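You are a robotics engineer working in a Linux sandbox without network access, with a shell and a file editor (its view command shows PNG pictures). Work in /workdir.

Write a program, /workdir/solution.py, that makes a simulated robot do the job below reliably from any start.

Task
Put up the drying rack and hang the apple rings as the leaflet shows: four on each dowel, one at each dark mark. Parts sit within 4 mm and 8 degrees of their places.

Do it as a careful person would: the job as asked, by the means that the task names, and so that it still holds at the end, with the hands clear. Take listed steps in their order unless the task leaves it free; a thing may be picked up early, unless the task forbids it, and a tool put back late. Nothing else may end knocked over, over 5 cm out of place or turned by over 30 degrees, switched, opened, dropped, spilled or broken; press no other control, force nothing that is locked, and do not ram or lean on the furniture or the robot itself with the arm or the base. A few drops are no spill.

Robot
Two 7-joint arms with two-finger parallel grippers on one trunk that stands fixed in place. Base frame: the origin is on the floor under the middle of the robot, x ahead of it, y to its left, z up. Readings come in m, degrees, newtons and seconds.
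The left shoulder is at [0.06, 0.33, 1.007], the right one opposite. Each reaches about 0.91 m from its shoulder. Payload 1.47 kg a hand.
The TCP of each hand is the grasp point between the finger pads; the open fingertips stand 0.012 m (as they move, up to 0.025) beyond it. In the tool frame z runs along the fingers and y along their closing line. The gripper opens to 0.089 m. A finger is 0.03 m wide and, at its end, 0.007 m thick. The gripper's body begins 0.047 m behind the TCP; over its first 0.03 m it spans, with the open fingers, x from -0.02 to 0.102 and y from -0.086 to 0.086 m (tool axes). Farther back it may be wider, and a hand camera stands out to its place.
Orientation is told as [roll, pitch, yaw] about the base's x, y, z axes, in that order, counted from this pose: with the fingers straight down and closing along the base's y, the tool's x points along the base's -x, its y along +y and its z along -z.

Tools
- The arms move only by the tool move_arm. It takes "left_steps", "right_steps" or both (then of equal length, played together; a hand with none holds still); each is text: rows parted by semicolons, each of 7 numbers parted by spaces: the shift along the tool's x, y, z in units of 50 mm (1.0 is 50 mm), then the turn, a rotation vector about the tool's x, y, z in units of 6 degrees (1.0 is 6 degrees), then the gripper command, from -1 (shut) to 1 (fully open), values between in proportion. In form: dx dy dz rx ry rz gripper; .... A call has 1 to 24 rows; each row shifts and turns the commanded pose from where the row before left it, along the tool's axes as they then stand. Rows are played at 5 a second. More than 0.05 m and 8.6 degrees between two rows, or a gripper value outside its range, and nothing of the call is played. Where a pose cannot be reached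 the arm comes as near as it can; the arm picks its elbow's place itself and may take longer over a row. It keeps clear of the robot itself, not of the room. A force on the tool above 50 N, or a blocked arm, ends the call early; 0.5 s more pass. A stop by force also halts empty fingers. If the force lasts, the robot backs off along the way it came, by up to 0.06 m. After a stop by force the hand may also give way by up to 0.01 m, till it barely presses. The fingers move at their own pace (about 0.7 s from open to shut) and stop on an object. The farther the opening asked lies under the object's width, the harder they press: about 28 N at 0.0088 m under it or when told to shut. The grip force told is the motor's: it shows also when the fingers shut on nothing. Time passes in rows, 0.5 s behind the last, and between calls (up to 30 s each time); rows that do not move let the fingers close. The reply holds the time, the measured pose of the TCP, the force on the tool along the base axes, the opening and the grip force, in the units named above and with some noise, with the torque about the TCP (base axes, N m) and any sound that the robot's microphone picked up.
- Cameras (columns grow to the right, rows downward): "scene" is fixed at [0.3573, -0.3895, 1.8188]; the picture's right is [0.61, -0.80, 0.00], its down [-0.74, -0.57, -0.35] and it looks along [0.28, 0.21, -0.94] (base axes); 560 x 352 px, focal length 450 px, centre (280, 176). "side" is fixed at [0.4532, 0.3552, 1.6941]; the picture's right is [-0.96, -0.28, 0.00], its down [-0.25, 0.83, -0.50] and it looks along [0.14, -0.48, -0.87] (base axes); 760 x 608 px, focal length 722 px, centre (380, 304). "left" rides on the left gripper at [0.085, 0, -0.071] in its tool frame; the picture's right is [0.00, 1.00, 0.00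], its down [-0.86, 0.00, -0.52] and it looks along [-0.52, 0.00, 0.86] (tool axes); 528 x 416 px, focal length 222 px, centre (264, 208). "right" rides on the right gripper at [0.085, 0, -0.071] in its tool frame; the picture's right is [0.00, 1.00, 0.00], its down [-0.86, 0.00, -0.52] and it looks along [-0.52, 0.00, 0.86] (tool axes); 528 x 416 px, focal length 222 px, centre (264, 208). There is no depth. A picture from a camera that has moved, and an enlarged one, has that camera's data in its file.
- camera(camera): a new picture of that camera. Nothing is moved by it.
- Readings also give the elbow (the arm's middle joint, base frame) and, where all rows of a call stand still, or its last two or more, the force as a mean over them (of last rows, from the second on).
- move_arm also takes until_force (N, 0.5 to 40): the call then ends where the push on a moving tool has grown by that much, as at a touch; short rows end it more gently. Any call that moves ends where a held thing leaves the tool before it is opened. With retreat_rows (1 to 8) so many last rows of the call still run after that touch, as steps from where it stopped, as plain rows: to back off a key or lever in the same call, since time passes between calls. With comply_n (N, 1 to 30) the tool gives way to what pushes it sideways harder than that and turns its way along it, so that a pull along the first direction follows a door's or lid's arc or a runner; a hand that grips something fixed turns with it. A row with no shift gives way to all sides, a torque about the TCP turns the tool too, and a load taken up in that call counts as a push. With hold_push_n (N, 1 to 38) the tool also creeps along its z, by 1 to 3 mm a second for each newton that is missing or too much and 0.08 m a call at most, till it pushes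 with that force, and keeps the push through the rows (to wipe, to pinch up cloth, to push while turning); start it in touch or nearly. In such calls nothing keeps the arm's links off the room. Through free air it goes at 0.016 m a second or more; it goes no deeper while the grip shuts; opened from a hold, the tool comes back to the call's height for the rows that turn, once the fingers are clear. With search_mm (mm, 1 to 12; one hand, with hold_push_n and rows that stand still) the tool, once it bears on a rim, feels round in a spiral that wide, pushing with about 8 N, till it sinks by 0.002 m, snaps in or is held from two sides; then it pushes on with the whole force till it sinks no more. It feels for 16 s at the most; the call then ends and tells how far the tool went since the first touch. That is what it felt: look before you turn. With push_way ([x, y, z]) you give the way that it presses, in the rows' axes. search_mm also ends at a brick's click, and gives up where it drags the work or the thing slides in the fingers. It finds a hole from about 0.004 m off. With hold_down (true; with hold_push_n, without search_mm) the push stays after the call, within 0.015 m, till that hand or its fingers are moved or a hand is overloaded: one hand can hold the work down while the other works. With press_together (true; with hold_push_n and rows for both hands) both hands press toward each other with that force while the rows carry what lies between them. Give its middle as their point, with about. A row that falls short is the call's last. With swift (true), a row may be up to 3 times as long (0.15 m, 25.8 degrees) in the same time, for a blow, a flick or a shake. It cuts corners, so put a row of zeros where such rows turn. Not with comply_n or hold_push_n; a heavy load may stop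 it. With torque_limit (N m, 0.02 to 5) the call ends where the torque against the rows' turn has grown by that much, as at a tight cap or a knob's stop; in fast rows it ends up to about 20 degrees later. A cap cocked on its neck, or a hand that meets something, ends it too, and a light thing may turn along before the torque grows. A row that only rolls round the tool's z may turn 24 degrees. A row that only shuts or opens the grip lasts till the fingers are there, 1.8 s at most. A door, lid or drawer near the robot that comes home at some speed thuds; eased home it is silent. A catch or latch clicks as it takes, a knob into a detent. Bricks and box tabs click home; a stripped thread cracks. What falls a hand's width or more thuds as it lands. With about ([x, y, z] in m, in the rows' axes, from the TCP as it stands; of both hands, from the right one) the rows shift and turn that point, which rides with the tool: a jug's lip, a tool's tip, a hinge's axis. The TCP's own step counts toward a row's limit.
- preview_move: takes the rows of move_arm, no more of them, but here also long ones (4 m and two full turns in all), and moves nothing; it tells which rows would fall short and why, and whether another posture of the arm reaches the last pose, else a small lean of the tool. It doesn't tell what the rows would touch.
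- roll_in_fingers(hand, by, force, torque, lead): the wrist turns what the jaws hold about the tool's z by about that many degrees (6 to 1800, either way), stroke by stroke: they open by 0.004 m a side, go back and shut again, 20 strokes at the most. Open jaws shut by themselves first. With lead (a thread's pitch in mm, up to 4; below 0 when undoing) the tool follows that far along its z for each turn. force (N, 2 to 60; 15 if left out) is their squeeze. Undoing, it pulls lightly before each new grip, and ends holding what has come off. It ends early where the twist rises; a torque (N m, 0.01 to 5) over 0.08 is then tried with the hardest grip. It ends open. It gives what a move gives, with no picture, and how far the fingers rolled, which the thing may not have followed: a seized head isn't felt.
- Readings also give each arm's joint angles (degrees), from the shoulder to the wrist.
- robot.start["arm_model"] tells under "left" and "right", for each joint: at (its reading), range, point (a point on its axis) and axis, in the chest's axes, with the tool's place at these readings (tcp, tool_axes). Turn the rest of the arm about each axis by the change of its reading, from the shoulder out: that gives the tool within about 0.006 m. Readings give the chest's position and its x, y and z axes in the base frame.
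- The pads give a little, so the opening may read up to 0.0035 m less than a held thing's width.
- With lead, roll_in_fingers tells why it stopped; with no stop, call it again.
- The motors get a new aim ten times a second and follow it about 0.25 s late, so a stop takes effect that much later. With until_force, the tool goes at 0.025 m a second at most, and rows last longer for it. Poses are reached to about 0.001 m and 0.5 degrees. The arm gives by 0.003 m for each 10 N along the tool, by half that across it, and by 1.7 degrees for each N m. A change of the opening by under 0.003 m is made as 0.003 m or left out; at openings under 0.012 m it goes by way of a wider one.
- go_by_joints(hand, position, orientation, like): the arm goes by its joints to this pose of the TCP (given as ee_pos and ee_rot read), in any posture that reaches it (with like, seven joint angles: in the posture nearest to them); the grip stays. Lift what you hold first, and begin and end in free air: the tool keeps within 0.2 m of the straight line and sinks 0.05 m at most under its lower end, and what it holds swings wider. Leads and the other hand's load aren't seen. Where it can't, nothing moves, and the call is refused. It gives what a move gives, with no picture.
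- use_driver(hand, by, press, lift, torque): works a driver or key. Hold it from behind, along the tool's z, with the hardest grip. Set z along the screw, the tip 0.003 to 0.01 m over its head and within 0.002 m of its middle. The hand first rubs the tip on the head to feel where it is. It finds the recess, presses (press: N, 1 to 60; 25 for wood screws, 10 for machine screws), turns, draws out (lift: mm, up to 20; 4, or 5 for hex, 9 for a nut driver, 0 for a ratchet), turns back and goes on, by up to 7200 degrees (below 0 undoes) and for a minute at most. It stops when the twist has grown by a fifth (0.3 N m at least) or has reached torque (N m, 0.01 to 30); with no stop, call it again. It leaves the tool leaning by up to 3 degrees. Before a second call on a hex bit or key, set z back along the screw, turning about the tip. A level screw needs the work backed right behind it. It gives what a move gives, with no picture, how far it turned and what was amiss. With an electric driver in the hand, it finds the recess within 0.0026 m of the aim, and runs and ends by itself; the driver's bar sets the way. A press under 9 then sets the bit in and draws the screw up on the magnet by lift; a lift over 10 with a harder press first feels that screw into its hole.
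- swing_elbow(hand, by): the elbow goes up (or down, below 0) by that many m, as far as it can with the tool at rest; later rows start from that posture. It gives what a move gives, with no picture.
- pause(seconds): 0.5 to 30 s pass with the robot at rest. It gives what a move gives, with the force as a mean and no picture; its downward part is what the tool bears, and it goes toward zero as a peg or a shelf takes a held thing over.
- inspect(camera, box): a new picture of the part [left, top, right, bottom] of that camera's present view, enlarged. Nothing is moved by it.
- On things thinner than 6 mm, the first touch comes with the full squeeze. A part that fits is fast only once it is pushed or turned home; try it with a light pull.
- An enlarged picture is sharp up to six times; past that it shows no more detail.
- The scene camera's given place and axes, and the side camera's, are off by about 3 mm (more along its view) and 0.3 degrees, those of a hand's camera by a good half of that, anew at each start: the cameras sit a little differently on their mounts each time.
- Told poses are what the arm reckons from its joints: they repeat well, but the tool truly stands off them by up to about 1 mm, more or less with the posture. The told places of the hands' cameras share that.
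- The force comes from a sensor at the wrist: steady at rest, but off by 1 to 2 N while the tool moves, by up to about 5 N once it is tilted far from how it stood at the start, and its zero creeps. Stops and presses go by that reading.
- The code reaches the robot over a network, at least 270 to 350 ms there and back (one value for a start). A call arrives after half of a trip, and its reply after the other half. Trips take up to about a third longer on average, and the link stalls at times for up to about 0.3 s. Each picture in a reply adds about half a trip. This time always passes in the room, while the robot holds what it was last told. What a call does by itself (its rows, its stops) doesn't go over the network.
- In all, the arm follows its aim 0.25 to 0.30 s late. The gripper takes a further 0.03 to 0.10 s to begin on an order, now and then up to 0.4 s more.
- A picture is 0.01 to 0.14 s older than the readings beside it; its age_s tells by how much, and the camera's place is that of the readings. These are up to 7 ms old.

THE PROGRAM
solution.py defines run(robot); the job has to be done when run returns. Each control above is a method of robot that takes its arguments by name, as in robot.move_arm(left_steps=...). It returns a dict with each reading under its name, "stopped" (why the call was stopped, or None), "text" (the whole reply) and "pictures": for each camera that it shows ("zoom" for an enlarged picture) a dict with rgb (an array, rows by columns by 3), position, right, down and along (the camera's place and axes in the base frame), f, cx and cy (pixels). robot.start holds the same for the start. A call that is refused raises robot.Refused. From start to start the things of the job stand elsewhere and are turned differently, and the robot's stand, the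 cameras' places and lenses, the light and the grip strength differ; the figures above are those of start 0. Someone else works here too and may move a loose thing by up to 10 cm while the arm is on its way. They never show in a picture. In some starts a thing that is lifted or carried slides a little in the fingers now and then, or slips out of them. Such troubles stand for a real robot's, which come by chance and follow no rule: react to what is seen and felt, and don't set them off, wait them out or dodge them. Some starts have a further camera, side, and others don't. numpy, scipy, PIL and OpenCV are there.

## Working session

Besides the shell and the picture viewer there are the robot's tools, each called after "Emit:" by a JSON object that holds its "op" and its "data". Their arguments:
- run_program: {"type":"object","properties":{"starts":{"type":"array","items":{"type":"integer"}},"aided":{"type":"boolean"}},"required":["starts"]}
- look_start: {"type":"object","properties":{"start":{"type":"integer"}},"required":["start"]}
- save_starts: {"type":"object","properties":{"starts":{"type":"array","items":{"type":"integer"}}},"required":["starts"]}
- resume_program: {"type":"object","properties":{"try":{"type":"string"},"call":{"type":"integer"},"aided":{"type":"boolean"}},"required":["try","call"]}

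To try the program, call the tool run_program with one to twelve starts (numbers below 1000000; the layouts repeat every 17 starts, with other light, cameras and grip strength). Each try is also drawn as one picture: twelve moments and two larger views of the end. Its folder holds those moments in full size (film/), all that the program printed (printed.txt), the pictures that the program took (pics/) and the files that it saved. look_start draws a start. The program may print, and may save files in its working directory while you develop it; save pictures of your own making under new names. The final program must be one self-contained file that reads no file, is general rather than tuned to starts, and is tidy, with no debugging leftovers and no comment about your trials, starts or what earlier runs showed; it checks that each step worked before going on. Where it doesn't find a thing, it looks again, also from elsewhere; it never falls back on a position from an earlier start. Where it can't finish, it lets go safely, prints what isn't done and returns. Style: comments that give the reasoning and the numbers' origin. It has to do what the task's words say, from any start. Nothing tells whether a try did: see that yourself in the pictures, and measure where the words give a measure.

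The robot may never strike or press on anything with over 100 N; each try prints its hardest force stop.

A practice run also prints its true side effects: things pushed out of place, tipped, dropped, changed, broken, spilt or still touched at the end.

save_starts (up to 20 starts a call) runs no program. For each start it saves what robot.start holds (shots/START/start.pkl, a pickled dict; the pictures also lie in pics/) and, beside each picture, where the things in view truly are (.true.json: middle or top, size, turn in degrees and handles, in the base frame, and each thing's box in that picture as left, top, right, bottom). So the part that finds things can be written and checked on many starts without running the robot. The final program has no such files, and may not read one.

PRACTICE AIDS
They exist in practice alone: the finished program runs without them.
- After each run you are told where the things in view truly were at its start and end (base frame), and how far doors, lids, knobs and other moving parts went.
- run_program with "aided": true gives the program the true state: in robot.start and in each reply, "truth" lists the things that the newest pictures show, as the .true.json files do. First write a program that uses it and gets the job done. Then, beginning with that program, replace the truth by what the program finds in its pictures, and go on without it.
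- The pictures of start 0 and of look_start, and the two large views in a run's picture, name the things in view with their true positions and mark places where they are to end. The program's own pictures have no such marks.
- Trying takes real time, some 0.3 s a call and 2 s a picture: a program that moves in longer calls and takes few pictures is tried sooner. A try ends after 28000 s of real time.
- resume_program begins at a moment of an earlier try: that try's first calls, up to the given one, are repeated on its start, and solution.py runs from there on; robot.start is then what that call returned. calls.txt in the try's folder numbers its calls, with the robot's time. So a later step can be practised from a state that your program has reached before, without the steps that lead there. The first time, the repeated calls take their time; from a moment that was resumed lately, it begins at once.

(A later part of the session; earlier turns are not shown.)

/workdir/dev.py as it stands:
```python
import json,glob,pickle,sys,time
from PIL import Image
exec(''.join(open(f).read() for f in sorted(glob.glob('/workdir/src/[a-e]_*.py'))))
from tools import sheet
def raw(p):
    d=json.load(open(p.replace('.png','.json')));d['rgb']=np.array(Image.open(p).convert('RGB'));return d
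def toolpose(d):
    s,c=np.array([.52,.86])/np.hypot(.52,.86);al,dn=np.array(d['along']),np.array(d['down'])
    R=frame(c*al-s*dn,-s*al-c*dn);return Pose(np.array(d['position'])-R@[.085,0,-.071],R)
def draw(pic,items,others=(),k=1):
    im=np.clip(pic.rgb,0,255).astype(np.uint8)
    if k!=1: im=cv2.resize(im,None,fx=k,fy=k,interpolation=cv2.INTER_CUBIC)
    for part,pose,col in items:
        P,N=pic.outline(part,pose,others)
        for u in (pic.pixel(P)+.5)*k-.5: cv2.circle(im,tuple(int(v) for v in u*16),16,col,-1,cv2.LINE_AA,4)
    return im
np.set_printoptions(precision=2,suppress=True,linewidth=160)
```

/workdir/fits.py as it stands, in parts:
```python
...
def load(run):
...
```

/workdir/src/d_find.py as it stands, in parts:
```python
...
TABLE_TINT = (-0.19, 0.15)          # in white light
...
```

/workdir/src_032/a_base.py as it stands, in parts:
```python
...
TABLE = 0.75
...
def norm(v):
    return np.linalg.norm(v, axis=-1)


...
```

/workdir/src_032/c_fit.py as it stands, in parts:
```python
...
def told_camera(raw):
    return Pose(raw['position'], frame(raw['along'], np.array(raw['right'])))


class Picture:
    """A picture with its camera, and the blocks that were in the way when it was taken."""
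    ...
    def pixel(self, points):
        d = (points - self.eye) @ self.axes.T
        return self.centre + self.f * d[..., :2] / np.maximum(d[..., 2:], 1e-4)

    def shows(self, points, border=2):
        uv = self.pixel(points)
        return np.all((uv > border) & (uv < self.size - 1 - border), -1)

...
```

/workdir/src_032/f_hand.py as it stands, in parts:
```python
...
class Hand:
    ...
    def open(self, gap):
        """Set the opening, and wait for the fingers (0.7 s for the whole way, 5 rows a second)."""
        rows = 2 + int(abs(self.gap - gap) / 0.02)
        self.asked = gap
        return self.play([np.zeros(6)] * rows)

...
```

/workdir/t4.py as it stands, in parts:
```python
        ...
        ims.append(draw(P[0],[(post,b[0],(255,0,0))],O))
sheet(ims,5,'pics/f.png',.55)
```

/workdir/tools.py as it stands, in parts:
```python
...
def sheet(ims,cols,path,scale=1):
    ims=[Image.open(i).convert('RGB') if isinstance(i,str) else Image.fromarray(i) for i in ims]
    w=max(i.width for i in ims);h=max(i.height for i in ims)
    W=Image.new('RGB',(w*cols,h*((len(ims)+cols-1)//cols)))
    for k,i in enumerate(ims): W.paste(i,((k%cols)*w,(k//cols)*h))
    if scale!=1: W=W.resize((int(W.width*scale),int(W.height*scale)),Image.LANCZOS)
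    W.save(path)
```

Emit:
{"op": "run_program", "data": {"starts": [115,116,117,118,119,120,121,122,123,124,125,126]}}

```text
start 115: the program ran to its end; ended at 755 s after 446 calls; force stops 0; side effects: none; picture: runs/037_start115/film.png
truly, at the start (base frame, m): drying rack base middle [0.716, -0.06, 0.76], turned -87.0 degrees; forked post middle [0.532, 0.208, 0.793], turned -71.0 degrees; forked post middle [0.529, 0.147, 0.793], turned -96.0 degrees; forked post middle [0.592, -0.179, 0.793], turned -100.0 degrees; forked post middle [0.55, -0.332, 0.793], turned -97.0 degrees; wooden dowel middle [0.535, -0.024, 0.768], turned -91.0 degrees; apple ring middle [0.66, 0.274, 0.76], turned -101.0 degrees; apple ring middle [0.668, 0.166, 0.76], turned -124.0 degrees; apple ring middle [0.764, 0.247, 0.76], turned -106.0 degrees; apple ring middle [0.753, 0.134, 0.76], turned -127.0 degrees; wooden dowel middle [0.579, -0.025, 0.768], turned -91.0 degrees; apple ring middle [0.633, -0.244, 0.76], turned -11.0 degrees; apple ring middle [0.634, -0.422, 0.754], turned -30.0 degrees; apple ring middle [0.783, -0.326, 0.76], turned 169.0 degrees; apple ring middle [0.773, -0.454, 0.754], turned -69.0 degrees; small blue board middle [0.717, -0.3, 0.753], turned -90.0 degrees
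truly, at the end (base frame, m): drying rack base middle [0.717, -0.06, 0.76], turned -87.0 degrees; forked post middle [0.674, 0.043, 0.798], turned -88.0 degrees; forked post middle [0.75, 0.047, 0.798], turned -87.0 degrees; forked post middle [0.759, -0.163, 0.798], turned -87.0 degrees; forked post middle [0.683, -0.166, 0.798], turned -87.0 degrees; wooden dowel middle [0.678, -0.061, 0.833], turned -88.0 degrees; apple ring middle [0.752, 0.006, 0.827], turned 1.0 degrees; apple ring middle [0.759, -0.121, 0.827], turned 1.0 degrees; apple ring middle [0.754, -0.036, 0.827], turned 3.0 degrees; apple ring middle [0.755, -0.079, 0.827], turned 3.0 degrees; wooden dowel middle [0.755, -0.058, 0.833], turned -87.0 degrees; apple ring middle [0.677, -0.038, 0.827], turned 175.0 degrees; apple ring middle [0.68, -0.124, 0.827], turned -178.0 degrees; apple ring middle [0.676, 0.003, 0.827], turned 2.0 degrees; apple ring middle [0.679, -0.08, 0.827], turned -177.0 degrees; small blue board middle [0.709, 0.217, 0.753], turned -106.0 degrees
a hand lost what it held

start 116: the program ran to its end; ended at 700 s after 440 calls; force stops 0; side effects: none; picture: runs/037_start116/film.png
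truly, at the start (base frame, m): drying rack base middle [0.745, -0.007, 0.76], turned -89.0 degrees; forked post middle [0.546, 0.312, 0.793], turned -109.0 degrees; forked post middle [0.567, 0.242, 0.793], turned -53.0 degrees; forked post middle [0.588, -0.205, 0.793], turned -53.0 degrees; forked post middle [0.558, -0.289, 0.793], turned -68.0 degrees; wooden dowel middle [0.561, 0.006, 0.768], turned -86.0 degrees; apple ring middle [0.612, 0.364, 0.76], turned -172.0 degrees; apple ring middle [0.657, 0.219, 0.76], turned 1.0 degrees; apple ring middle [0.766, 0.327, 0.76], turned 44.0 degrees; apple ring middle [0.765, 0.223, 0.76], turned 104.0 degrees; wooden dowel middle [0.604, 0.009, 0.768], turned -86.0 degrees; apple ring middle [0.69, -0.211, 0.76], turned -99.0 degrees; apple ring middle [0.676, -0.299, 0.76], turned -99.0 degrees; apple ring middle [0.778, -0.225, 0.76], turned -99.0 degrees; apple ring middle [0.775, -0.381, 0.758], turned 112.0 degrees; small blue board middle [0.693, 0.294, 0.753], turned -89.0 degrees
truly, at the end (base frame, m): drying rack base middle [0.745, -0.007, 0.76], turned -89.0 degrees; forked post middle [0.706, 0.098, 0.798], turned -89.0 degrees; forked post middle [0.782, 0.098, 0.798], turned -89.0 degrees; forked post middle [0.784, -0.112, 0.798], turned -89.0 degrees; forked post middle [0.709, -0.113, 0.798], turned -89.0 degrees; wooden dowel middle [0.707, -0.009, 0.833], turned -89.0 degrees; apple ring middle [0.782, 0.058, 0.827], turned -179.0 degrees; apple ring middle [0.784, -0.026, 0.827], turned -2.0 degrees; apple ring middle [0.782, 0.015, 0.827], turned -180.0 degrees; apple ring middle [0.785, -0.068, 0.827], turned -179.0 degrees; wooden dowel middle [0.783, -0.006, 0.833], turned -89.0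 degrees; apple ring middle [0.706, 0.013, 0.827], turned -178.0 degrees; apple ring middle [0.706, -0.029, 0.827], turned -177.0 degrees; apple ring middle [0.706, 0.055, 0.827], turned -177.0 degrees; apple ring middle [0.707, -0.072, 0.827], turned 2.0 degrees; small blue board middle [0.693, 0.294, 0.753], turned -89.0 degrees

start 117: the program ran to its end; ended at 763 s after 452 calls; force stops 0; side effects: none; picture: runs/037_start117/film.png
truly, at the start (base frame, m): drying rack base middle [0.725, -0.144, 0.76], turned -82.0 degrees; forked post middle [0.571, 0.112, 0.793], turned -69.0 degrees; forked post middle [0.523, 0.043, 0.793], turned -83.0 degrees; forked post middle [0.563, -0.372, 0.793], turned -113.0 degrees; forked post middle [0.555, -0.287, 0.793], turned -99.0 degrees; wooden dowel middle [0.537, -0.121, 0.768], turned -90.0 degrees; apple ring middle [0.658, 0.192, 0.76], turned -58.0 degrees; apple ring middle [0.649, 0.077, 0.76], turned -91.0 degrees; apple ring middle [0.852, 0.191, 0.754], turned 85.0 degrees; apple ring middle [0.745, 0.067, 0.76], turned -2.0 degrees; wooden dowel middle [0.581, -0.121, 0.768], turned -90.0 degrees; apple ring middle [0.658, -0.404, 0.76], turned -1.0 degrees; apple ring middle [0.696, -0.571, 0.754], turned 26.0 degrees; apple ring middle [0.78, -0.351, 0.76], turned -75.0 degrees; apple ring middle [0.869, -0.449, 0.754], turned -71.0 degrees; dowel rest middle [0.559, -0.121, 0.759], turned -90.0 degrees
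truly, at the end (base frame, m): drying rack base middle [0.725, -0.144, 0.76], turned -82.0 degrees; forked post middle [0.672, -0.045, 0.799], turned -82.0 degrees; forked post middle [0.748, -0.035, 0.798], turned -82.0 degrees; forked post middle [0.702, -0.255, 0.799], turned -82.0 degrees; forked post middle [0.777, -0.243, 0.798], turned -82.0 degrees; wooden dowel middle [0.688, -0.149, 0.833], turned -82.0 degrees; apple ring middle [0.76, -0.119, 0.827], turned 8.0 degrees; apple ring middle [0.771, -0.201, 0.827], turned 8.0 degrees; apple ring middle [0.755, -0.076, 0.827], turned -172.0 degrees; apple ring middle [0.766, -0.159, 0.827], turned 9.0 degrees; wooden dowel middle [0.763, -0.139, 0.833], turned -82.0 degrees; apple ring middle [0.686, -0.129, 0.827], turned 8.0 degrees; apple ring middle [0.698, -0.211, 0.827], turned 11.0 degrees; apple ring middle [0.68, -0.087, 0.827], turned -170.0 degrees; apple ring middle [0.69, -0.17, 0.827], turned -171.0 degrees; small blue board middle [0.704, -0.404, 0.753], turned -98.0 degrees
truly, parts that move: white tart box lid flap turns from 90 (shut) to 0 (open) degrees: 0 at the start, 0 to 0 on the way, 0 at the end

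start 118: the program ran to its end; ended at 718 s after 433 calls; force stops 0; side effects: none; picture: runs/037_start118/film.png
truly, at the start (base frame, m): drying rack base middle [0.718, -0.15, 0.76], turned -90.0 degrees; forked post middle [0.534, 0.143, 0.793], turned -107.0 degrees; forked post middle [0.526, 0.052, 0.793], turned -110.0 degrees; forked post middle [0.536, -0.363, 0.793], turned -105.0 degrees; forked post middle [0.547, -0.439, 0.793], turned -76.0 degrees; wooden dowel middle [0.549, -0.171, 0.768], turned -90.0 degrees; apple ring middle [0.628, 0.191, 0.76], turned 11.0 degrees; apple ring middle [0.651, 0.09, 0.76], turned -100.0 degrees; apple ring middle [0.768, 0.222, 0.758], turned -42.0 degrees; apple ring middle [0.738, 0.074, 0.76], turned -100.0 degrees; wooden dowel middle [0.593, -0.171, 0.768], turned -90.0 degrees; apple ring middle [0.651, -0.384, 0.76], turned -85.0 degrees; apple ring middle [0.656, -0.5, 0.76], turned -156.0 degrees; apple ring middle [0.755, -0.366, 0.76], turned 41.0 degrees; apple ring middle [0.878, -0.369, 0.754], turned 92.0 degrees; small blue board middle [0.699, -0.425, 0.753], turned -85.0 degrees
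truly, at the end (base frame, m): drying rack base middle [0.718, -0.151, 0.76], turned -90.0 degrees; forked post middle [0.681, -0.046, 0.798], turned -90.0 degrees; forked post middle [0.756, -0.046, 0.798], turned -90.0 degrees; forked post middle [0.756, -0.256, 0.798], turned -90.0 degrees; forked post middle [0.68, -0.256, 0.798], turned -90.0 degrees; wooden dowel middle [0.681, -0.151, 0.833], turned -90.0 degrees; apple ring middle [0.756, -0.131, 0.827], turned 0.0 degrees; apple ring middle [0.756, -0.173, 0.827], turned 0.0 degrees; apple ring middle [0.757, -0.088, 0.827], turned -1.0 degrees; apple ring middle [0.757, -0.215, 0.827], turned 0.0 degrees; wooden dowel middle [0.756, -0.151, 0.833], turned -90.0 degrees; apple ring middle [0.68, -0.13, 0.827], turned 180.0 degrees; apple ring middle [0.682, -0.172, 0.827], turned 180.0 degrees; apple ring middle [0.682, -0.088, 0.827], turned -1.0 degrees; apple ring middle [0.681, -0.213, 0.827], turned 2.0 degrees; small blue board middle [0.699, -0.425, 0.753], turned -85.0 degrees
truly, parts that move: white tart box lid flap turns from 90 (shut) to 0 (open) degrees: 0 at the start, 0 to 0 on the way, 0 at the end

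start 119: the program ran to its end; ended at 765 s after 439 calls; force stops 0; side effects: none; picture: runs/037_start119/film.png
truly, at the start (base frame, m): drying rack base middle [0.724, -0.151, 0.76], turned -91.0 degrees; forked post middle [0.556, 0.164, 0.793], turned -115.0 degrees; forked post middle [0.563, 0.091, 0.793], turned -80.0 degrees; forked post middle [0.573, -0.338, 0.793], turned -98.0 degrees; forked post middle [0.554, -0.383, 0.793], turned -68.0 degrees; wooden dowel middle [0.564, -0.121, 0.768], turned -87.0 degrees; apple ring middle [0.646, 0.199, 0.76], turned -86.0 degrees; apple ring middle [0.643, 0.067, 0.76], turned -61.0 degrees; apple ring middle [0.814, 0.162, 0.758], turned -103.0 degrees; apple ring middle [0.756, 0.072, 0.76], turned -90.0 degrees; wooden dowel middle [0.608, -0.119, 0.768], turned -87.0 degrees; apple ring middle [0.644, -0.404, 0.76], turned -86.0 degrees; apple ring middle [0.627, -0.545, 0.759], turned 53.0 degrees; apple ring middle [0.75, -0.375, 0.76], turned 108.0 degrees; apple ring middle [0.731, -0.515, 0.76], turned 143.0 degrees; white tart box right back ear middle [0.562, 0.608, 0.751], turned to 0.0 degrees (shut 90.0, open 0.0)
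truly, at the end (base frame, m): drying rack base middle [0.723, -0.15, 0.76], turned -91.0 degrees; forked post middle [0.686, -0.044, 0.798], turned -91.0 degrees; forked post middle [0.762, -0.046, 0.798], turned -91.0 degrees; forked post middle [0.683, -0.255, 0.798], turned -91.0 degrees; forked post middle [0.759, -0.255, 0.798], turned -91.0 degrees; wooden dowel middle [0.684, -0.149, 0.833], turned -91.0 degrees; apple ring middle [0.761, -0.087, 0.827], turned -1.0 degrees; apple ring middle [0.761, -0.172, 0.827], turned -2.0 degrees; apple ring middle [0.76, -0.128, 0.827], turned -4.0 degrees; apple ring middle [0.761, -0.214, 0.827], turned -1.0 degrees; wooden dowel middle [0.761, -0.15, 0.833], turned -91.0 degrees; apple ring middle [0.685, -0.128, 0.827], turned -179.0 degrees; apple ring middle [0.683, -0.211, 0.827], turned -3.0 degrees; apple ring middle [0.685, -0.085, 0.827], turned -3.0 degrees; apple ring middle [0.684, -0.168, 0.827], turned -11.0 degrees; small blue board middle [0.692, -0.445, 0.753], turned -86.0 degrees
truly, parts that move: white tart box right back ear turns from 90 (shut) to 0 (open) degrees: 0 at the start, 0 to 0 on the way, 0 at the end; white tart box lid flap turns from 90 (shut) to 0 (open) degrees: 0 at the start, 0 to 0 on the way, 0 at the end

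start 120: the program ran to its end; ended at 714 s after 441 calls; force stops 0; side effects: none; picture: runs/037_start120/film.png
truly, at the start (base frame, m): drying rack base middle [0.723, -0.055, 0.76], turned -90.0 degrees; forked post middle [0.531, 0.135, 0.793], turned -66.0 degrees; forked post middle [0.538, 0.079, 0.793], turned -108.0 degrees; forked post middle [0.566, -0.262, 0.793], turned -93.0 degrees; forked post middle [0.531, -0.286, 0.793], turned -77.0 degrees; wooden dowel middle [0.548, -0.075, 0.768], turned -97.0 degrees; apple ring middle [0.665, 0.306, 0.759], turned 99.0 degrees; apple ring middle [0.657, 0.178, 0.76], turned 82.0 degrees; apple ring middle [0.925, 0.257, 0.754], turned -155.0 degrees; apple ring middle [0.76, 0.144, 0.76], turned -101.0 degrees; wooden dowel middle [0.592, -0.08, 0.768], turned -97.0 degrees; apple ring middle [0.649, -0.289, 0.76], turned -41.0 degrees; apple ring middle [0.636, -0.39, 0.76], turned -70.0 degrees; apple ring middle [0.764, -0.294, 0.76], turned -92.0 degrees; apple ring middle [0.788, -0.372, 0.76], turned 9.0 degrees; small blue board middle [0.707, 0.2, 0.753], turned -99.0 degrees
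truly, at the end (base frame, m): drying rack base middle [0.723, -0.055, 0.76], turned -90.0 degrees; forked post middle [0.684, 0.05, 0.798], turned -90.0 degrees; forked post middle [0.761, 0.051, 0.798], turned -89.0 degrees; forked post middle [0.686, -0.16, 0.798], turned -89.0 degrees; forked post middle [0.762, -0.159, 0.798], turned -90.0 degrees; wooden dowel middle [0.685, -0.056, 0.833], turned -89.0 degrees; apple ring middle [0.761, -0.033, 0.827], turned -179.0 degrees; apple ring middle [0.762, -0.076, 0.827], turned 177.0 degrees; apple ring middle [0.76, 0.009, 0.827], turned -2.0 degrees; apple ring middle [0.762, -0.117, 0.827], turned 1.0 degrees; wooden dowel middle [0.761, -0.054, 0.833], turned -89.0 degrees; apple ring middle [0.684, -0.034, 0.827], turned 180.0 degrees; apple ring middle [0.686, -0.119, 0.827], turned -179.0 degrees; apple ring middle [0.685, 0.008, 0.827], turned -178.0 degrees; apple ring middle [0.684, -0.075, 0.827], turned 0.0 degrees; small blue board middle [0.707, 0.2, 0.753], turned -99.0 degrees

start 121: the program ran to its end; ended at 678 s after 407 calls; force stops 0; side effects: none; picture: runs/037_start121/film.png
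truly, at the start (base frame, m): drying rack base middle [0.716, -0.035, 0.76], turned -91.0 degrees; forked post middle [0.548, 0.199, 0.793], turned -58.0 degrees; forked post middle [0.542, 0.156, 0.793], turned -70.0 degrees; forked post middle [0.536, -0.186, 0.793], turned -94.0 degrees; forked post middle [0.536, -0.281, 0.793], turned -72.0 degrees; wooden dowel middle [0.555, -0.005, 0.768], turned -90.0 degrees; apple ring middle [0.638, 0.297, 0.76], turned -56.0 degrees; apple ring middle [0.66, 0.203, 0.76], turned -97.0 degrees; apple ring middle [0.823, 0.266, 0.758], turned 98.0 degrees; apple ring middle [0.748, 0.192, 0.76], turned -97.0 degrees; wooden dowel middle [0.599, -0.004, 0.768], turned -90.0 degrees; apple ring middle [0.663, -0.272, 0.76], turned -72.0 degrees; apple ring middle [0.645, -0.386, 0.76], turned -80.0 degrees; apple ring middle [0.774, -0.278, 0.76], turned -65.0 degrees; apple ring middle [0.75, -0.415, 0.76], turned -164.0 degrees; small blue board middle [0.71, -0.338, 0.753], turned -83.0 degrees
truly, at the end (base frame, m): drying rack base middle [0.717, -0.036, 0.76], turned -91.0 degrees; forked post middle [0.756, 0.069, 0.798], turned -91.0 degrees; forked post middle [0.68, 0.07, 0.799], turned -91.0 degrees; forked post middle [0.753, -0.141, 0.798], turned -91.0 degrees; forked post middle [0.677, -0.142, 0.799], turned -91.0 degrees; wooden dowel middle [0.679, -0.036, 0.833], turned -91.0 degrees; apple ring middle [0.755, 0.026, 0.827], turned -1.0 degrees; apple ring middle [0.754, -0.058, 0.827], turned -4.0 degrees; apple ring middle [0.755, -0.015, 0.827], turned 179.0 degrees; apple ring middle [0.753, -0.1, 0.827], turned -1.0 degrees; wooden dowel middle [0.754, -0.036, 0.833], turned -91.0 degrees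; apple ring middle [0.679, 0.027, 0.827], turned -180.0 degrees; apple ring middle [0.68, -0.056, 0.827], turned 179.0 degrees; apple ring middle [0.679, -0.015, 0.827], turned 180.0 degrees; apple ring middle [0.678, -0.098, 0.827], turned 179.0 degrees; small blue board middle [0.71, -0.338, 0.753], turned -83.0 degrees

start 122: the program ran to its end; ended at 815 s after 480 calls; force stops 0; side effects: none; picture: runs/037_start122/film.png
truly, at the start (base frame, m): drying rack base middle [0.727, -0.106, 0.76], turned -84.0 degrees; forked post middle [0.523, 0.082, 0.793], turned -80.0 degrees; forked post middle [0.575, 0.064, 0.793], turned -61.0 degrees; forked post middle [0.584, -0.323, 0.793], turned -107.0 degrees; forked post middle [0.564, -0.267, 0.793], turned -125.0 degrees; wooden dowel middle [0.556, -0.104, 0.768], turned -96.0 degrees; apple ring middle [0.654, 0.207, 0.76], turned -79.0 degrees; apple ring middle [0.65, 0.117, 0.76], turned 84.0 degrees; apple ring middle [0.781, 0.267, 0.76], turned 29.0 degrees; apple ring middle [0.758, 0.136, 0.76], turned -79.0 degrees; wooden dowel middle [0.6, -0.108, 0.768], turned -96.0 degrees; apple ring middle [0.655, -0.334, 0.76], turned -53.0 degrees; apple ring middle [0.705, -0.432, 0.76], turned -164.0 degrees; apple ring middle [0.755, -0.302, 0.76], turned -89.0 degrees; apple ring middle [0.916, -0.425, 0.754], turned -8.0 degrees; dowel rest middle [0.577, -0.106, 0.759], turned -96.0 degrees
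truly, at the end (base frame, m): drying rack base middle [0.727, -0.109, 0.76], turned -83.0 degrees; forked post middle [0.752, 0.0, 0.798], turned -83.0 degrees; forked post middle [0.676, -0.009, 0.798], turned -83.0 degrees; forked post middle [0.702, -0.218, 0.799], turned -83.0 degrees; forked post middle [0.777, -0.209, 0.798], turned -83.0 degrees; wooden dowel middle [0.689, -0.113, 0.833], turned -83.0 degrees; apple ring middle [0.762, -0.083, 0.827], turned 7.0 degrees; apple ring middle [0.772, -0.166, 0.827], turned -173.0 degrees; apple ring middle [0.756, -0.041, 0.827], turned -173.0 degrees; apple ring middle [0.766, -0.124, 0.827], turned 7.0 degrees; wooden dowel middle [0.764, -0.103, 0.833], turned -83.0 degrees; apple ring middle [0.686, -0.093, 0.827], turned -173.0 degrees; apple ring middle [0.692, -0.134, 0.827], turned -173.0 degrees; apple ring middle [0.681, -0.052, 0.827], turned -173.0 degrees; apple ring middle [0.698, -0.177, 0.827], turned 7.0 degrees; small blue board middle [0.706, 0.172, 0.753], turned -79.0 degrees

start 123: the program ran to its end; ended at 698 s after 438 calls; force stops 0; side effects: none; picture: runs/037_start123/film.png
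truly, at the start (base frame, m): drying rack base middle [0.722, -0.052, 0.76], turned -88.0 degrees; forked post middle [0.551, 0.205, 0.793], turned -111.0 degrees; forked post middle [0.55, 0.164, 0.793], turned -82.0 degrees; forked post middle [0.542, -0.241, 0.793], turned -60.0 degrees; forked post middle [0.578, -0.337, 0.793], turned -108.0 degrees; wooden dowel middle [0.55, -0.037, 0.768], turned -89.0 degrees; apple ring middle [0.645, 0.326, 0.76], turned 79.0 degrees; apple ring middle [0.649, 0.201, 0.76], turned -103.0 degrees; apple ring middle [0.757, 0.294, 0.76], turned 20.0 degrees; apple ring middle [0.738, 0.156, 0.76], turned 86.0 degrees; wooden dowel middle [0.594, -0.036, 0.768], turned -89.0 degrees; apple ring middle [0.657, -0.249, 0.76], turned -87.0 degrees; apple ring middle [0.598, -0.437, 0.754], turned -22.0 degrees; apple ring middle [0.746, -0.244, 0.76], turned -87.0 degrees; apple ring middle [0.827, -0.406, 0.754], turned -21.0 degrees; dowel rest middle [0.571, -0.037, 0.759], turned -89.0 degrees
truly, at the end (base frame, m): drying rack base middle [0.722, -0.051, 0.76], turned -88.0 degrees; forked post middle [0.681, 0.053, 0.799], turned -88.0 degrees; forked post middle [0.757, 0.055, 0.798], turned -88.0 degrees; forked post middle [0.763, -0.155, 0.798], turned -89.0 degrees; forked post middle [0.687, -0.159, 0.799], turned -88.0 degrees; wooden dowel middle [0.684, -0.053, 0.833], turned -88.0 degrees; apple ring middle [0.759, 0.014, 0.827], turned -178.0 degrees; apple ring middle [0.762, -0.071, 0.827], turned -2.0 degrees; apple ring middle [0.761, -0.029, 0.827], turned -180.0 degrees; apple ring middle [0.763, -0.112, 0.827], turned 180.0 degrees; wooden dowel middle [0.761, -0.049, 0.833], turned -88.0 degrees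; apple ring middle [0.683, -0.032, 0.827], turned -178.0 degrees; apple ring middle [0.685, -0.116, 0.827], turned -176.0 degrees; apple ring middle [0.681, 0.009, 0.827], turned -178.0 degrees; apple ring middle [0.684, -0.074, 0.827], turned -176.0 degrees; small blue board middle [0.703, 0.234, 0.753], turned -103.0 degrees
a hand lost what it held

start 124: the program ran to its end; ended at 81 s after 30 calls; force stops 0; side effects: none; picture: runs/037_start124/film.png
truly, at the start (base frame, m): drying rack base middle [0.737, -0.09, 0.76], turned -88.0 degrees; forked post middle [0.538, 0.174, 0.793], turned -115.0 degrees; forked post middle [0.545, 0.098, 0.793], turned -102.0 degrees; forked post middle [0.547, -0.265, 0.793], turned -97.0 degrees; forked post middle [0.565, -0.365, 0.793], turned -69.0 degrees; wooden dowel middle [0.567, -0.09, 0.768], turned -86.0 degrees; apple ring middle [0.643, 0.235, 0.76], turned -158.0 degrees; apple ring middle [0.656, 0.118, 0.76], turned -46.0 degrees; apple ring middle [0.79, 0.284, 0.759], turned 18.0 degrees; apple ring middle [0.76, 0.193, 0.76], turned 6.0 degrees; wooden dowel middle [0.611, -0.086, 0.768], turned -86.0 degrees; apple ring middle [0.626, -0.301, 0.76], turned -89.0 degrees; apple ring middle [0.656, -0.462, 0.76], turned -108.0 degrees; apple ring middle [0.745, -0.307, 0.76], turned -79.0 degrees; apple ring middle [0.795, -0.43, 0.76], turned -29.0 degrees; dowel rest middle [0.588, -0.088, 0.759], turned -86.0 degrees
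truly, at the end (base frame, m): drying rack base middle [0.737, -0.09, 0.76], turned -88.0 degrees; forked post middle [0.538, 0.174, 0.793], turned -115.0 degrees; forked post middle [0.545, 0.098, 0.793], turned -102.0 degrees; forked post middle [0.547, -0.265, 0.793], turned -97.0 degrees; forked post middle [0.565, -0.365, 0.793], turned -69.0 degrees; wooden dowel middle [0.567, -0.09, 0.768], turned -86.0 degrees; apple ring middle [0.643, 0.235, 0.76], turned -158.0 degrees; apple ring middle [0.656, 0.118, 0.76], turned -46.0 degrees; apple ring middle [0.79, 0.284, 0.759], turned 18.0 degrees; apple ring middle [0.76, 0.193, 0.76], turned 6.0 degrees; wooden dowel middle [0.611, -0.086, 0.768], turned -86.0 degrees; apple ring middle [0.626, -0.301, 0.76], turned -89.0 degrees; apple ring middle [0.656, -0.462, 0.76], turned -108.0 degrees; apple ring middle [0.745, -0.307, 0.76], turned -79.0 degrees; apple ring middle [0.795, -0.43, 0.76], turned -29.0 degrees; dowel rest middle [0.588, -0.088, 0.759], turned -86.0 degrees
the left hand has no free way
the left hand has no free way
the left hand has no free way
the left hand has no free way
not done: a far post is missing; a far post is missing; the far dowel is not in its forks; a near post is missing; a near post is missing; the near dowel is not in its forks

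start 125: the program ran to its end; ended at 781 s after 469 calls; force stops 0; side effects: none; picture: runs/037_start125/film.png
truly, at the start (base frame, m): drying rack base middle [0.724, -0.144, 0.76], turned -86.0 degrees; forked post middle [0.525, 0.143, 0.793], turned -99.0 degrees; forked post middle [0.545, 0.069, 0.793], turned -92.0 degrees; forked post middle [0.526, -0.342, 0.793], turned -92.0 degrees; forked post middle [0.53, -0.422, 0.793], turned -96.0 degrees; wooden dowel middle [0.531, -0.133, 0.768], turned -90.0 degrees; apple ring middle [0.635, 0.185, 0.76], turned -24.0 degrees; apple ring middle [0.638, 0.092, 0.76], turned -61.0 degrees; apple ring middle [0.811, 0.194, 0.759], turned -144.0 degrees; apple ring middle [0.781, 0.087, 0.76], turned 137.0 degrees; wooden dowel middle [0.575, -0.133, 0.768], turned -90.0 degrees; apple ring middle [0.684, -0.425, 0.76], turned -169.0 degrees; apple ring middle [0.696, -0.526, 0.758], turned 32.0 degrees; apple ring middle [0.74, -0.349, 0.76], turned -72.0 degrees; apple ring middle [0.808, -0.437, 0.76], turned 75.0 degrees; small blue board middle [0.712, 0.126, 0.753], turned -94.0 degrees
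truly, at the end (base frame, m): drying rack base middle [0.723, -0.142, 0.76], turned -86.0 degrees; forked post middle [0.678, -0.04, 0.799], turned -86.0 degrees; forked post middle [0.754, -0.034, 0.798], turned -86.0 degrees; forked post middle [0.768, -0.244, 0.798], turned -86.0 degrees; forked post middle [0.692, -0.25, 0.799], turned -86.0 degrees; wooden dowel middle [0.685, -0.144, 0.833], turned -86.0 degrees; apple ring middle [0.759, -0.119, 0.827], turned 4.0 degrees; apple ring middle [0.764, -0.204, 0.827], turned 4.0 degrees; apple ring middle [0.756, -0.078, 0.827], turned 4.0 degrees; apple ring middle [0.761, -0.162, 0.827], turned -176.0 degrees; wooden dowel middle [0.76, -0.141, 0.833], turned -86.0 degrees; apple ring middle [0.684, -0.124, 0.827], turned 179.0 degrees; apple ring middle [0.689, -0.208, 0.827], turned 4.0 degrees; apple ring middle [0.682, -0.083, 0.827], turned -173.0 degrees; apple ring middle [0.686, -0.166, 0.827], turned 4.0 degrees; small blue board middle [0.711, -0.405, 0.753], turned -72.0 degrees
truly, parts that move: white tart box lid flap turns from 90 (shut) to 0 (open) degrees: 0 at the start, 0 to 0 on the way, 0 at the end

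start 126: the program ran to its end; ended at 807 s after 468 calls; force stops 0; side effects: none; picture: runs/037_start126/film.png
truly, at the start (base frame, m): drying rack base middle [0.723, -0.147, 0.76], turned -88.0 degrees; forked post middle [0.521, 0.075, 0.793], turned -85.0 degrees; forked post middle [0.562, 0.027, 0.793], turned -72.0 degrees; forked post middle [0.545, -0.313, 0.793], turned -107.0 degrees; forked post middle [0.536, -0.436, 0.793], turned -103.0 degrees; wooden dowel middle [0.556, -0.156, 0.768], turned -96.0 degrees; apple ring middle [0.637, 0.154, 0.76], turned 12.0 degrees; apple ring middle [0.648, 0.063, 0.76], turned 4.0 degrees; apple ring middle [0.716, 0.185, 0.76], turned -10.0 degrees; apple ring middle [0.775, 0.073, 0.76], turned 82.0 degrees; wooden dowel middle [0.6, -0.161, 0.768], turned -96.0 degrees; apple ring middle [0.643, -0.37, 0.76], turned 106.0 degrees; apple ring middle [0.624, -0.496, 0.76], turned 135.0 degrees; apple ring middle [0.76, -0.39, 0.76], turned -22.0 degrees; apple ring middle [0.78, -0.528, 0.759], turned 135.0 degrees; small blue board middle [0.705, 0.099, 0.753], turned -85.0 degrees
truly, at the end (base frame, m): drying rack base middle [0.723, -0.148, 0.76], turned -88.0 degrees; forked post middle [0.682, -0.045, 0.798], turned -88.0 degrees; forked post middle [0.758, -0.042, 0.798], turned -88.0 degrees; forked post middle [0.765, -0.252, 0.798], turned -88.0 degrees; forked post middle [0.689, -0.255, 0.798], turned -88.0 degrees; wooden dowel middle [0.686, -0.149, 0.833], turned -88.0 degrees; apple ring middle [0.762, -0.127, 0.827], turned 2.0 degrees; apple ring middle [0.762, -0.168, 0.827], turned -178.0 degrees; apple ring middle [0.76, -0.084, 0.827], turned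 2.0 degrees; apple ring middle [0.764, -0.209, 0.827], turned -178.0 degrees; wooden dowel middle [0.762, -0.146, 0.833], turned -88.0 degrees; apple ring middle [0.685, -0.128, 0.827], turned 2.0 degrees; apple ring middle [0.686, -0.171, 0.827], turned 3.0 degrees; apple ring middle [0.683, -0.086, 0.827], turned -178.0 degrees; apple ring middle [0.688, -0.212, 0.827], turned 2.0 degrees; small blue board middle [0.693, -0.437, 0.753], turned -85.0 degrees
truly, parts that move: white tart box lid flap turns from 90 (shut) to 0 (open) degrees: 0 at the start, 0 to 0 on the way, 0 at the end
```

```bash
cd /workdir && cat runs/037_start124/calls.txt | tr '\n' ';'; ls runs/037_start124/pics | grep png | tr '\n' ' '; python - <<'E'
from dev import *
F=sorted(glob.glob('runs/037_start124/pics/*.png'))
ims=[np.array(Image.open(f).convert('RGB')) for f in F]
ims=[cv2.resize(i,(396,312)) for i in ims]
sheet(ims[:16],4,'pics/f.png',1)
for f in F:
    d=json.load(open(f.replace('.png','.json')));print(f[-16:],np.round(d['position'],3),np.round(d['along'],2))
E
```

```text
1 1.6 s swing_elbow;2 5.5 s go_by_joints;3 7.4 s move_arm;4 7.7 s inspect;5 12.3 s go_by_joints;6 14.2 s move_arm;7 14.5 s inspect;8 15.1 s camera;9 15.6 s camera;10 19.0 s move_arm;11 19.3 s camera;12 22.0 s go_by_joints;13 22.4 s camera;14 24.9 s go_by_joints;15 25.3 s camera;16 27.2 s move_arm;17 27.6 s camera;18 29.6 s go_by_joints;19 29.9 s camera;20 32.5 s go_by_joints;21 32.9 s camera;22 38.1 s go_by_joints;23 38.4 s inspect;24 70.7 s go_by_joints;25 73.5 s move_arm;26 73.8 s camera;27 75.8 s go_by_joints;28 76.2 s camera;29 80.7 s go_by_joints;30 81.1 s camera;000_left.png 000_right.png 000_scene.png 000_side.png 005_zoom.png 009_zoom.png 010_left.png 011_right.png 014_left.png 016_left.png 019_left.png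 021_right.png 023_right.png 026_right.png 029_zoom.png 033_left.png 036_left.png 038_left.png ics/000_left.png [0.29 0.12 1.16] [ 0.51  0.   -0.86]
cs/000_right.png [ 0.32 -0.22  1.16] [ 0.52  0.   -0.86]
cs/000_scene.png [ 0.25 -0.38  2.17] [ 0.28  0.19 -0.94]
ics/000_side.png [0.81 0.7  1.95] [-0.17 -0.52 -0.84]
ics/005_zoom.png [0.63 0.3  1.14] [ 0.07 -0.   -1.  ]
ics/009_zoom.png [ 0.63 -0.3   1.14] [ 0.07 -0.   -1.  ]
ics/010_left.png [0.63 0.3  1.14] [ 0.07 -0.   -1.  ]
cs/011_right.png [ 0.63 -0.3   1.14] [ 0.07 -0.   -1.  ]
ics/014_left.png [0.67 0.22 1.14] [ 0.07 -0.   -1.  ]
ics/016_left.png [0.54 0.06 1.14] [ 0.07  0.   -1.  ]
ics/019_left.png [0.51 0.32 1.14] [ 0.07 -0.   -1.  ]
cs/021_right.png [ 0.67 -0.22  1.14] [ 0.06  0.   -1.  ]
cs/023_right.png [ 0.54 -0.06  1.14] [ 0.07 -0.   -1.  ]
cs/026_right.png [ 0.51 -0.32  1.14] [ 0.06 -0.   -1.  ]
ics/029_zoom.png [ 0.72 -0.11  1.07] [-0.14 -0.01 -0.99]
ics/033_left.png [0.72 0.27 1.1 ] [ 0.07  0.   -1.  ]
ics/036_left.png [ 0.7  -0.01  1.1 ] [ 0.07 -0.   -1.  ]
ics/038_left.png [0.53 0.07 1.08] [ 0.06  0.   -1.  ]
```

View /workdir/pics/f.png

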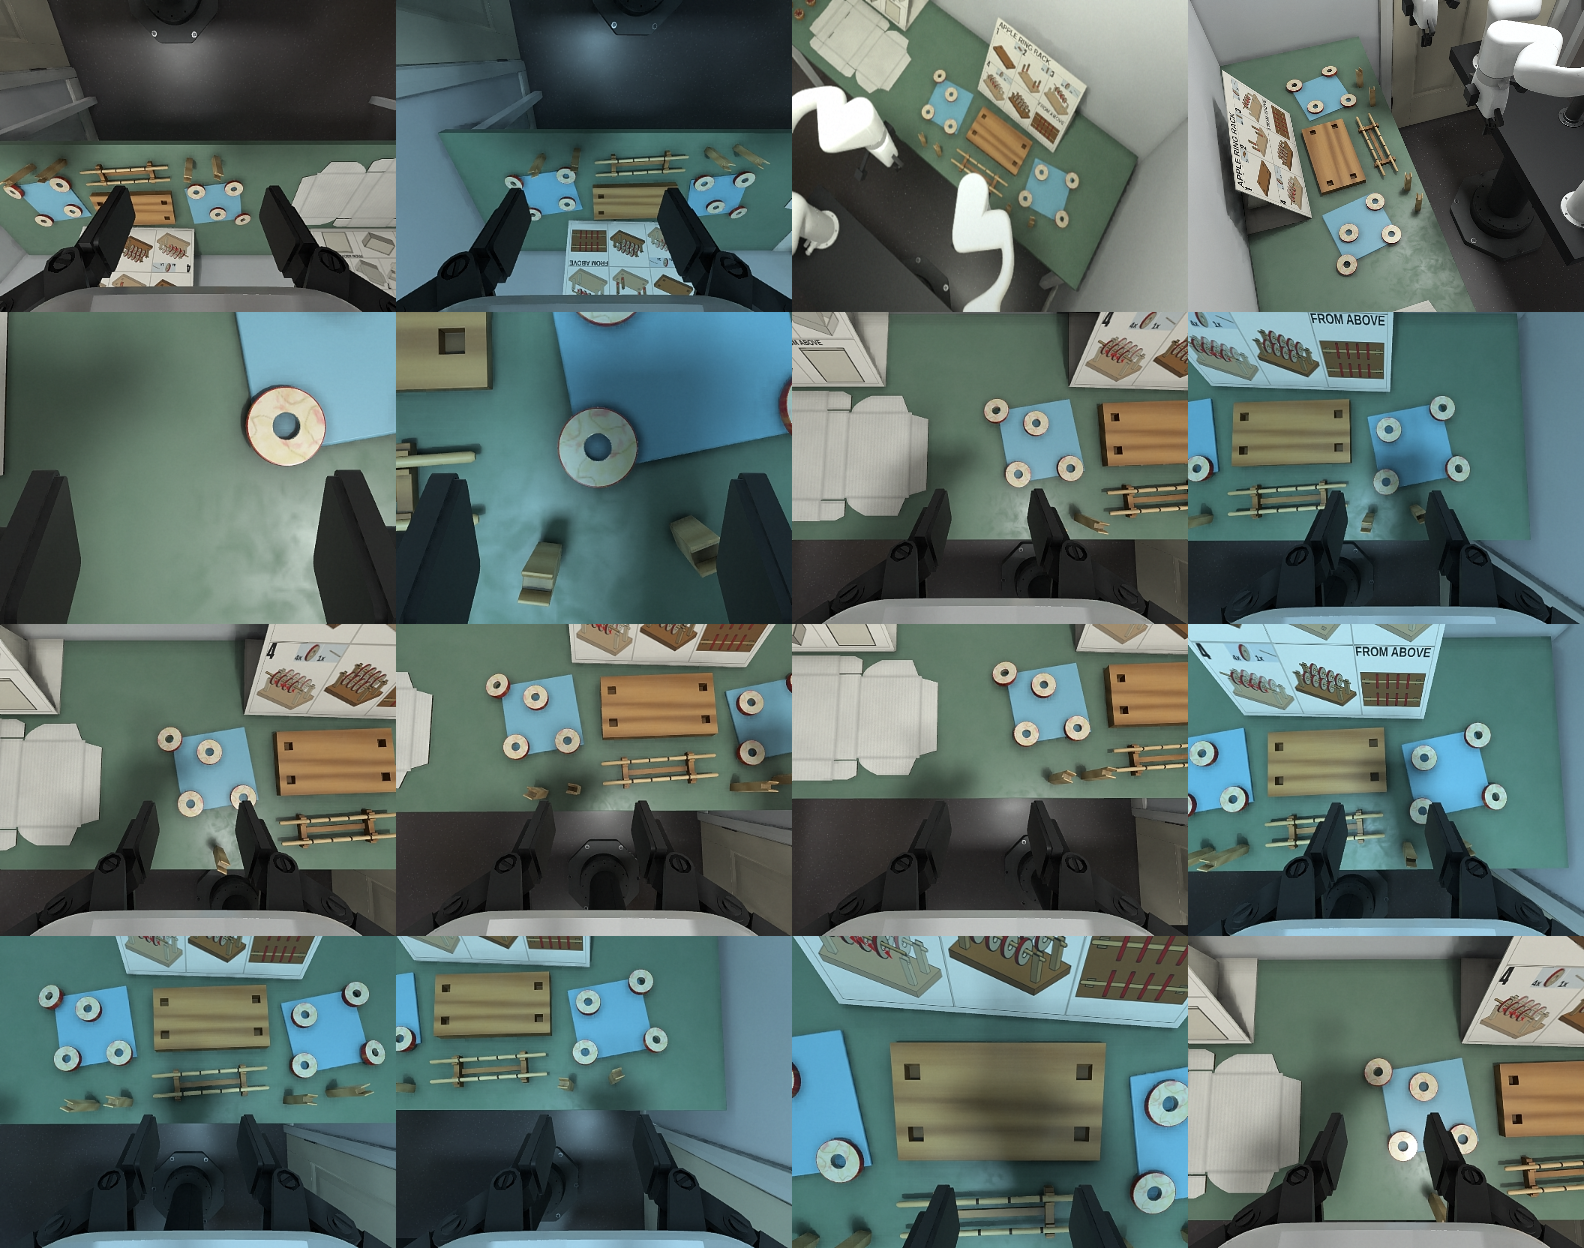

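```bash
cd /workdir && cat > u5.py <<'E'
from dev import *
import os
rows=[]
for run in sorted(glob.glob('runs/03[0-7]_start*')):
    if run[5:8] in('033','034','035'): continue
    for cam in('left','right'):
        F=[f for f in sorted(glob.glob(run+'/pics/*_%s.png'%cam))][:5]
        out=[]
        for f in F:
            r=raw(f);P=Picture(r,told_camera(r));tint=-np.diff(np.log(P.rgb+4))
            white=np.median(tint[-14:-2,200:330].reshape(-1,2),0);lv=P.rgb[-14:-2,200:330].mean()
            g=np.stack(np.meshgrid(np.arange(.50,.515,.005),np.arange(-.45,.35,.004),[TABLE]),-1).reshape(-1,3)
            g=np.vstack([g,np.stack(np.meshgrid(np.arange(.52,.84,.01),np.arange(-.45,.35,.01),[TABLE]),-1).reshape(-1,3)])
            g=g[P.shows(g)];uv=P.pixel(g).astype(int);t=tint[uv[:,1],uv[:,0]];t=t[P.rgb[uv[:,1],uv[:,0]].mean(1)>50]
            d=norm(t[:,None]-t[None,::5]);c=t[::5][(d<.04).sum(0).argmax()]
            for _ in range(3): c=t[norm(t-c)<.05].mean(0)
            out.append((*white,lv,*c))
        o=np.array(out);tab=np.median(o[1:,3:],0)
        rows.append((run,cam,tab,o))
pickle.dump(rows,open('pics/tints.pkl','wb'))
T=np.array([r[2] for r in rows]);print(len(rows),'table',T.mean(0),T.std(0),T.min(0),T.max(0))
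for r in sorted(rows,key=lambda r:-norm(r[2]-TABLE_TINT))[:8]: print(r[0],r[1],r[2],'%.2f'%norm(r[2]-TABLE_TINT),(r[2]-r[3][:,:2]).round(2).tolist(),r[3][:,2].round())
for i in range(5):
    D=np.array([r[2]-r[3][i,:2] for r in rows if len(r[3])>i]);print(i,np.median(D,0),D.std(0),np.sort(norm(D-np.median(D,0)))[-4:])
E
python u5.py
```

```text
100 table [-0.17  0.17] [0.04 0.03] [-0.45  0.04] [-0.1   0.23]
runs/037_start124 right [-0.45  0.04] 0.28 [[-0.20999999344348907, 0.11999999731779099], [-0.20000000298023224, 0.14000000059604645], [-0.20000000298023224, 0.14000000059604645], [-0.20000000298023224, 0.14000000059604645], [-0.20000000298023224, 0.14000000059604645]] [105. 157. 177. 169. 172.]
runs/031_start93 left [-0.1  0.2] 0.11 [[-0.1899999976158142, 0.14000000059604645], [-0.18000000715255737, 0.14000000059604645], [-0.18000000715255737, 0.14000000059604645], [-0.18000000715255737, 0.14000000059604645], [-0.17000000178813934, 0.15000000596046448]] [136. 199. 185. 199. 193.]
runs/037_start121 right [-0.13  0.22] 0.09 [[-0.20000000298023224, 0.11999999731779099], [-0.1899999976158142, 0.1599999964237213], [-0.1899999976158142, 0.15000000596046448], [-0.1899999976158142, 0.15000000596046448], [-0.1899999976158142, 0.15000000596046448]] [101. 137. 137. 151. 146.]
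runs/030_start82 left [-0.13  0.21] 0.09 [[-0.20000000298023224, 0.12999999523162842], [-0.18000000715255737, 0.14000000059604645], [-0.18000000715255737, 0.14000000059604645], [-0.18000000715255737, 0.14000000059604645], [-0.18000000715255737, 0.14000000059604645]] [133. 175. 161. 180. 183.]
runs/032_start100 right [-0.13  0.21] 0.09 [[-0.20000000298023224, 0.11999999731779099], [-0.18000000715255737, 0.15000000596046448], [-0.18000000715255737, 0.15000000596046448], [-0.18000000715255737, 0.14000000059604645], [-0.18000000715255737, 0.15000000596046448]] [128. 195. 166. 165. 176.]
runs/032_start105 right [-0.16  0.23] 0.08 [[-0.2199999988079071, 0.11999999731779099], [-0.1899999976158142, 0.15000000596046448], [-0.1899999976158142, 0.15000000596046448], [-0.18000000715255737, 0.15000000596046448], [-0.1899999976158142, 0.15000000596046448]] [109. 183. 154. 172. 177.]
runs/037_start126 left [-0.13  0.2 ] 0.08 [[-0.1899999976158142, 0.14000000059604645], [-0.1899999976158142, 0.15000000596046448], [-0.1899999976158142, 0.15000000596046448], [-0.1899999976158142, 0.15000000596046448], [-0.18000000715255737, 0.15000000596046448]] [109. 160. 147. 159. 145.]
runs/036_start109 right [-0.15  0.22] 0.08 [[-0.2199999988079071, 0.10999999940395355], [-0.1899999976158142, 0.15000000596046448], [-0.18000000715255737, 0.15000000596046448], [-0.1899999976158142, 0.15000000596046448], [-0.18000000715255737, 0.15000000596046448]] [105. 153. 157. 162. 165.]
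0 [-0.2   0.13] [0.01 0.02] [0.05 0.05 0.06 0.06]
1 [-0.19  0.14] [0. 0.] [0.01 0.01 0.01 0.02]
2 [-0.19  0.14] [0.   0.01] [0.01 0.01 0.01 0.02]
3 [-0.19  0.14] [0. 0.] [0.01 0.01 0.02 0.03]
4 [-0.18  0.15] [0.01 0.  ] [0.01 0.02 0.02 0.02]
```

Emit:
{"op": "save_starts", "data": {"starts": [1000,1001,1002,1003,1004,1005,1006,1007,1008,1009,1010,1011,1012,1013,1014,1015,1016,1017,1018,1019]}}

```text
shots/1000: start.pkl, pics/000_scene.true.json, pics/000_right.true.json, pics/000_left.true.json, pics/000_side.true.json
shots/1001: start.pkl, pics/000_scene.true.json, pics/000_right.true.json, pics/000_left.true.json, pics/000_side.true.json
shots/1002: start.pkl, pics/000_scene.true.json, pics/000_right.true.json, pics/000_left.true.json, pics/000_side.true.json
shots/1003: start.pkl, pics/000_scene.true.json, pics/000_right.true.json, pics/000_left.true.json, pics/000_side.true.json
shots/1004: start.pkl, pics/000_scene.true.json, pics/000_right.true.json, pics/000_left.true.json, pics/000_side.true.json
shots/1005: start.pkl, pics/000_scene.true.json, pics/000_right.true.json, pics/000_left.true.json, pics/000_side.true.json
shots/1006: start.pkl, pics/000_scene.true.json, pics/000_right.true.json, pics/000_left.true.json, pics/000_side.true.json
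shots/1007: start.pkl, pics/000_scene.true.json, pics/000_right.true.json, pics/000_left.true.json, pics/000_side.true.json
shots/1008: start.pkl, pics/000_scene.true.json, pics/000_right.true.json, pics/000_left.true.json, pics/000_side.true.json
shots/1009: start.pkl, pics/000_scene.true.json, pics/000_right.true.json, pics/000_left.true.json, pics/000_side.true.json
shots/1010: start.pkl, pics/000_scene.true.json, pics/000_right.true.json, pics/000_left.true.json, pics/000_side.true.json
shots/1011: start.pkl, pics/000_scene.true.json, pics/000_right.true.json, pics/000_left.true.json, pics/000_side.true.json
shots/1012: start.pkl, pics/000_scene.true.json, pics/000_right.true.json, pics/000_left.true.json, pics/000_side.true.json
shots/1013: start.pkl, pics/000_scene.true.json, pics/000_right.true.json, pics/000_left.true.json, pics/000_side.true.json
shots/1014: start.pkl, pics/000_scene.true.json, pics/000_right.true.json, pics/000_left.true.json, pics/000_side.true.json
shots/1015: start.pkl, pics/000_scene.true.json, pics/000_right.true.json, pics/000_left.true.json, pics/000_side.true.json
shots/1016: start.pkl, pics/000_scene.true.json, pics/000_right.true.json, pics/000_left.true.json, pics/000_side.true.json
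shots/1017: start.pkl, pics/000_scene.true.json, pics/000_right.true.json, pics/000_left.true.json, pics/000_side.true.json
shots/1018: start.pkl, pics/000_scene.true.json, pics/000_right.true.json, pics/000_left.true.json, pics/000_side.true.json
shots/1019: start.pkl, pics/000_scene.true.json, pics/000_right.true.json, pics/000_left.true.json, pics/000_side.true.json
```

Emit:
{"op": "save_starts", "data": {"starts": [1020,1021,1022,1023,1024,1025,1026,1027,1028,1029,1030,1031,1032,1033,1034,1035,1036,1037,1038,1039]}}

```text
shots/1020: start.pkl, pics/000_scene.true.json, pics/000_right.true.json, pics/000_left.true.json, pics/000_side.true.json
shots/1021: start.pkl, pics/000_scene.true.json, pics/000_right.true.json, pics/000_left.true.json, pics/000_side.true.json
shots/1022: start.pkl, pics/000_scene.true.json, pics/000_right.true.json, pics/000_left.true.json, pics/000_side.true.json
shots/1023: start.pkl, pics/000_scene.true.json, pics/000_right.true.json, pics/000_left.true.json, pics/000_side.true.json
shots/1024: start.pkl, pics/000_scene.true.json, pics/000_right.true.json, pics/000_left.true.json, pics/000_side.true.json
shots/1025: start.pkl, pics/000_scene.true.json, pics/000_right.true.json, pics/000_left.true.json, pics/000_side.true.json
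shots/1026: start.pkl, pics/000_scene.true.json, pics/000_right.true.json, pics/000_left.true.json, pics/000_side.true.json
shots/1027: start.pkl, pics/000_scene.true.json, pics/000_right.true.json, pics/000_left.true.json, pics/000_side.true.json
shots/1028: start.pkl, pics/000_scene.true.json, pics/000_right.true.json, pics/000_left.true.json, pics/000_side.true.json
shots/1029: start.pkl, pics/000_scene.true.json, pics/000_right.true.json, pics/000_left.true.json, pics/000_side.true.json
shots/1030: start.pkl, pics/000_scene.true.json, pics/000_right.true.json, pics/000_left.true.json, pics/000_side.true.json
shots/1031: start.pkl, pics/000_scene.true.json, pics/000_right.true.json, pics/000_left.true.json, pics/000_side.true.json
shots/1032: start.pkl, pics/000_scene.true.json, pics/000_right.true.json, pics/000_left.true.json, pics/000_side.true.json
shots/1033: start.pkl, pics/000_scene.true.json, pics/000_right.true.json, pics/000_left.true.json, pics/000_side.true.json
shots/1034: start.pkl, pics/000_scene.true.json, pics/000_right.true.json, pics/000_left.true.json, pics/000_side.true.json
shots/1035: start.pkl, pics/000_scene.true.json, pics/000_right.true.json, pics/000_left.true.json, pics/000_side.true.json
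shots/1036: start.pkl, pics/000_scene.true.json, pics/000_right.true.json, pics/000_left.true.json, pics/000_side.true.json
shots/1037: start.pkl, pics/000_scene.true.json, pics/000_right.true.json, pics/000_left.true.json, pics/000_side.true.json
shots/1038: start.pkl, pics/000_scene.true.json, pics/000_right.true.json, pics/000_left.true.json, pics/000_side.true.json
shots/1039: start.pkl, pics/000_scene.true.json, pics/000_right.true.json, pics/000_left.true.json, pics/000_side.true.json
```

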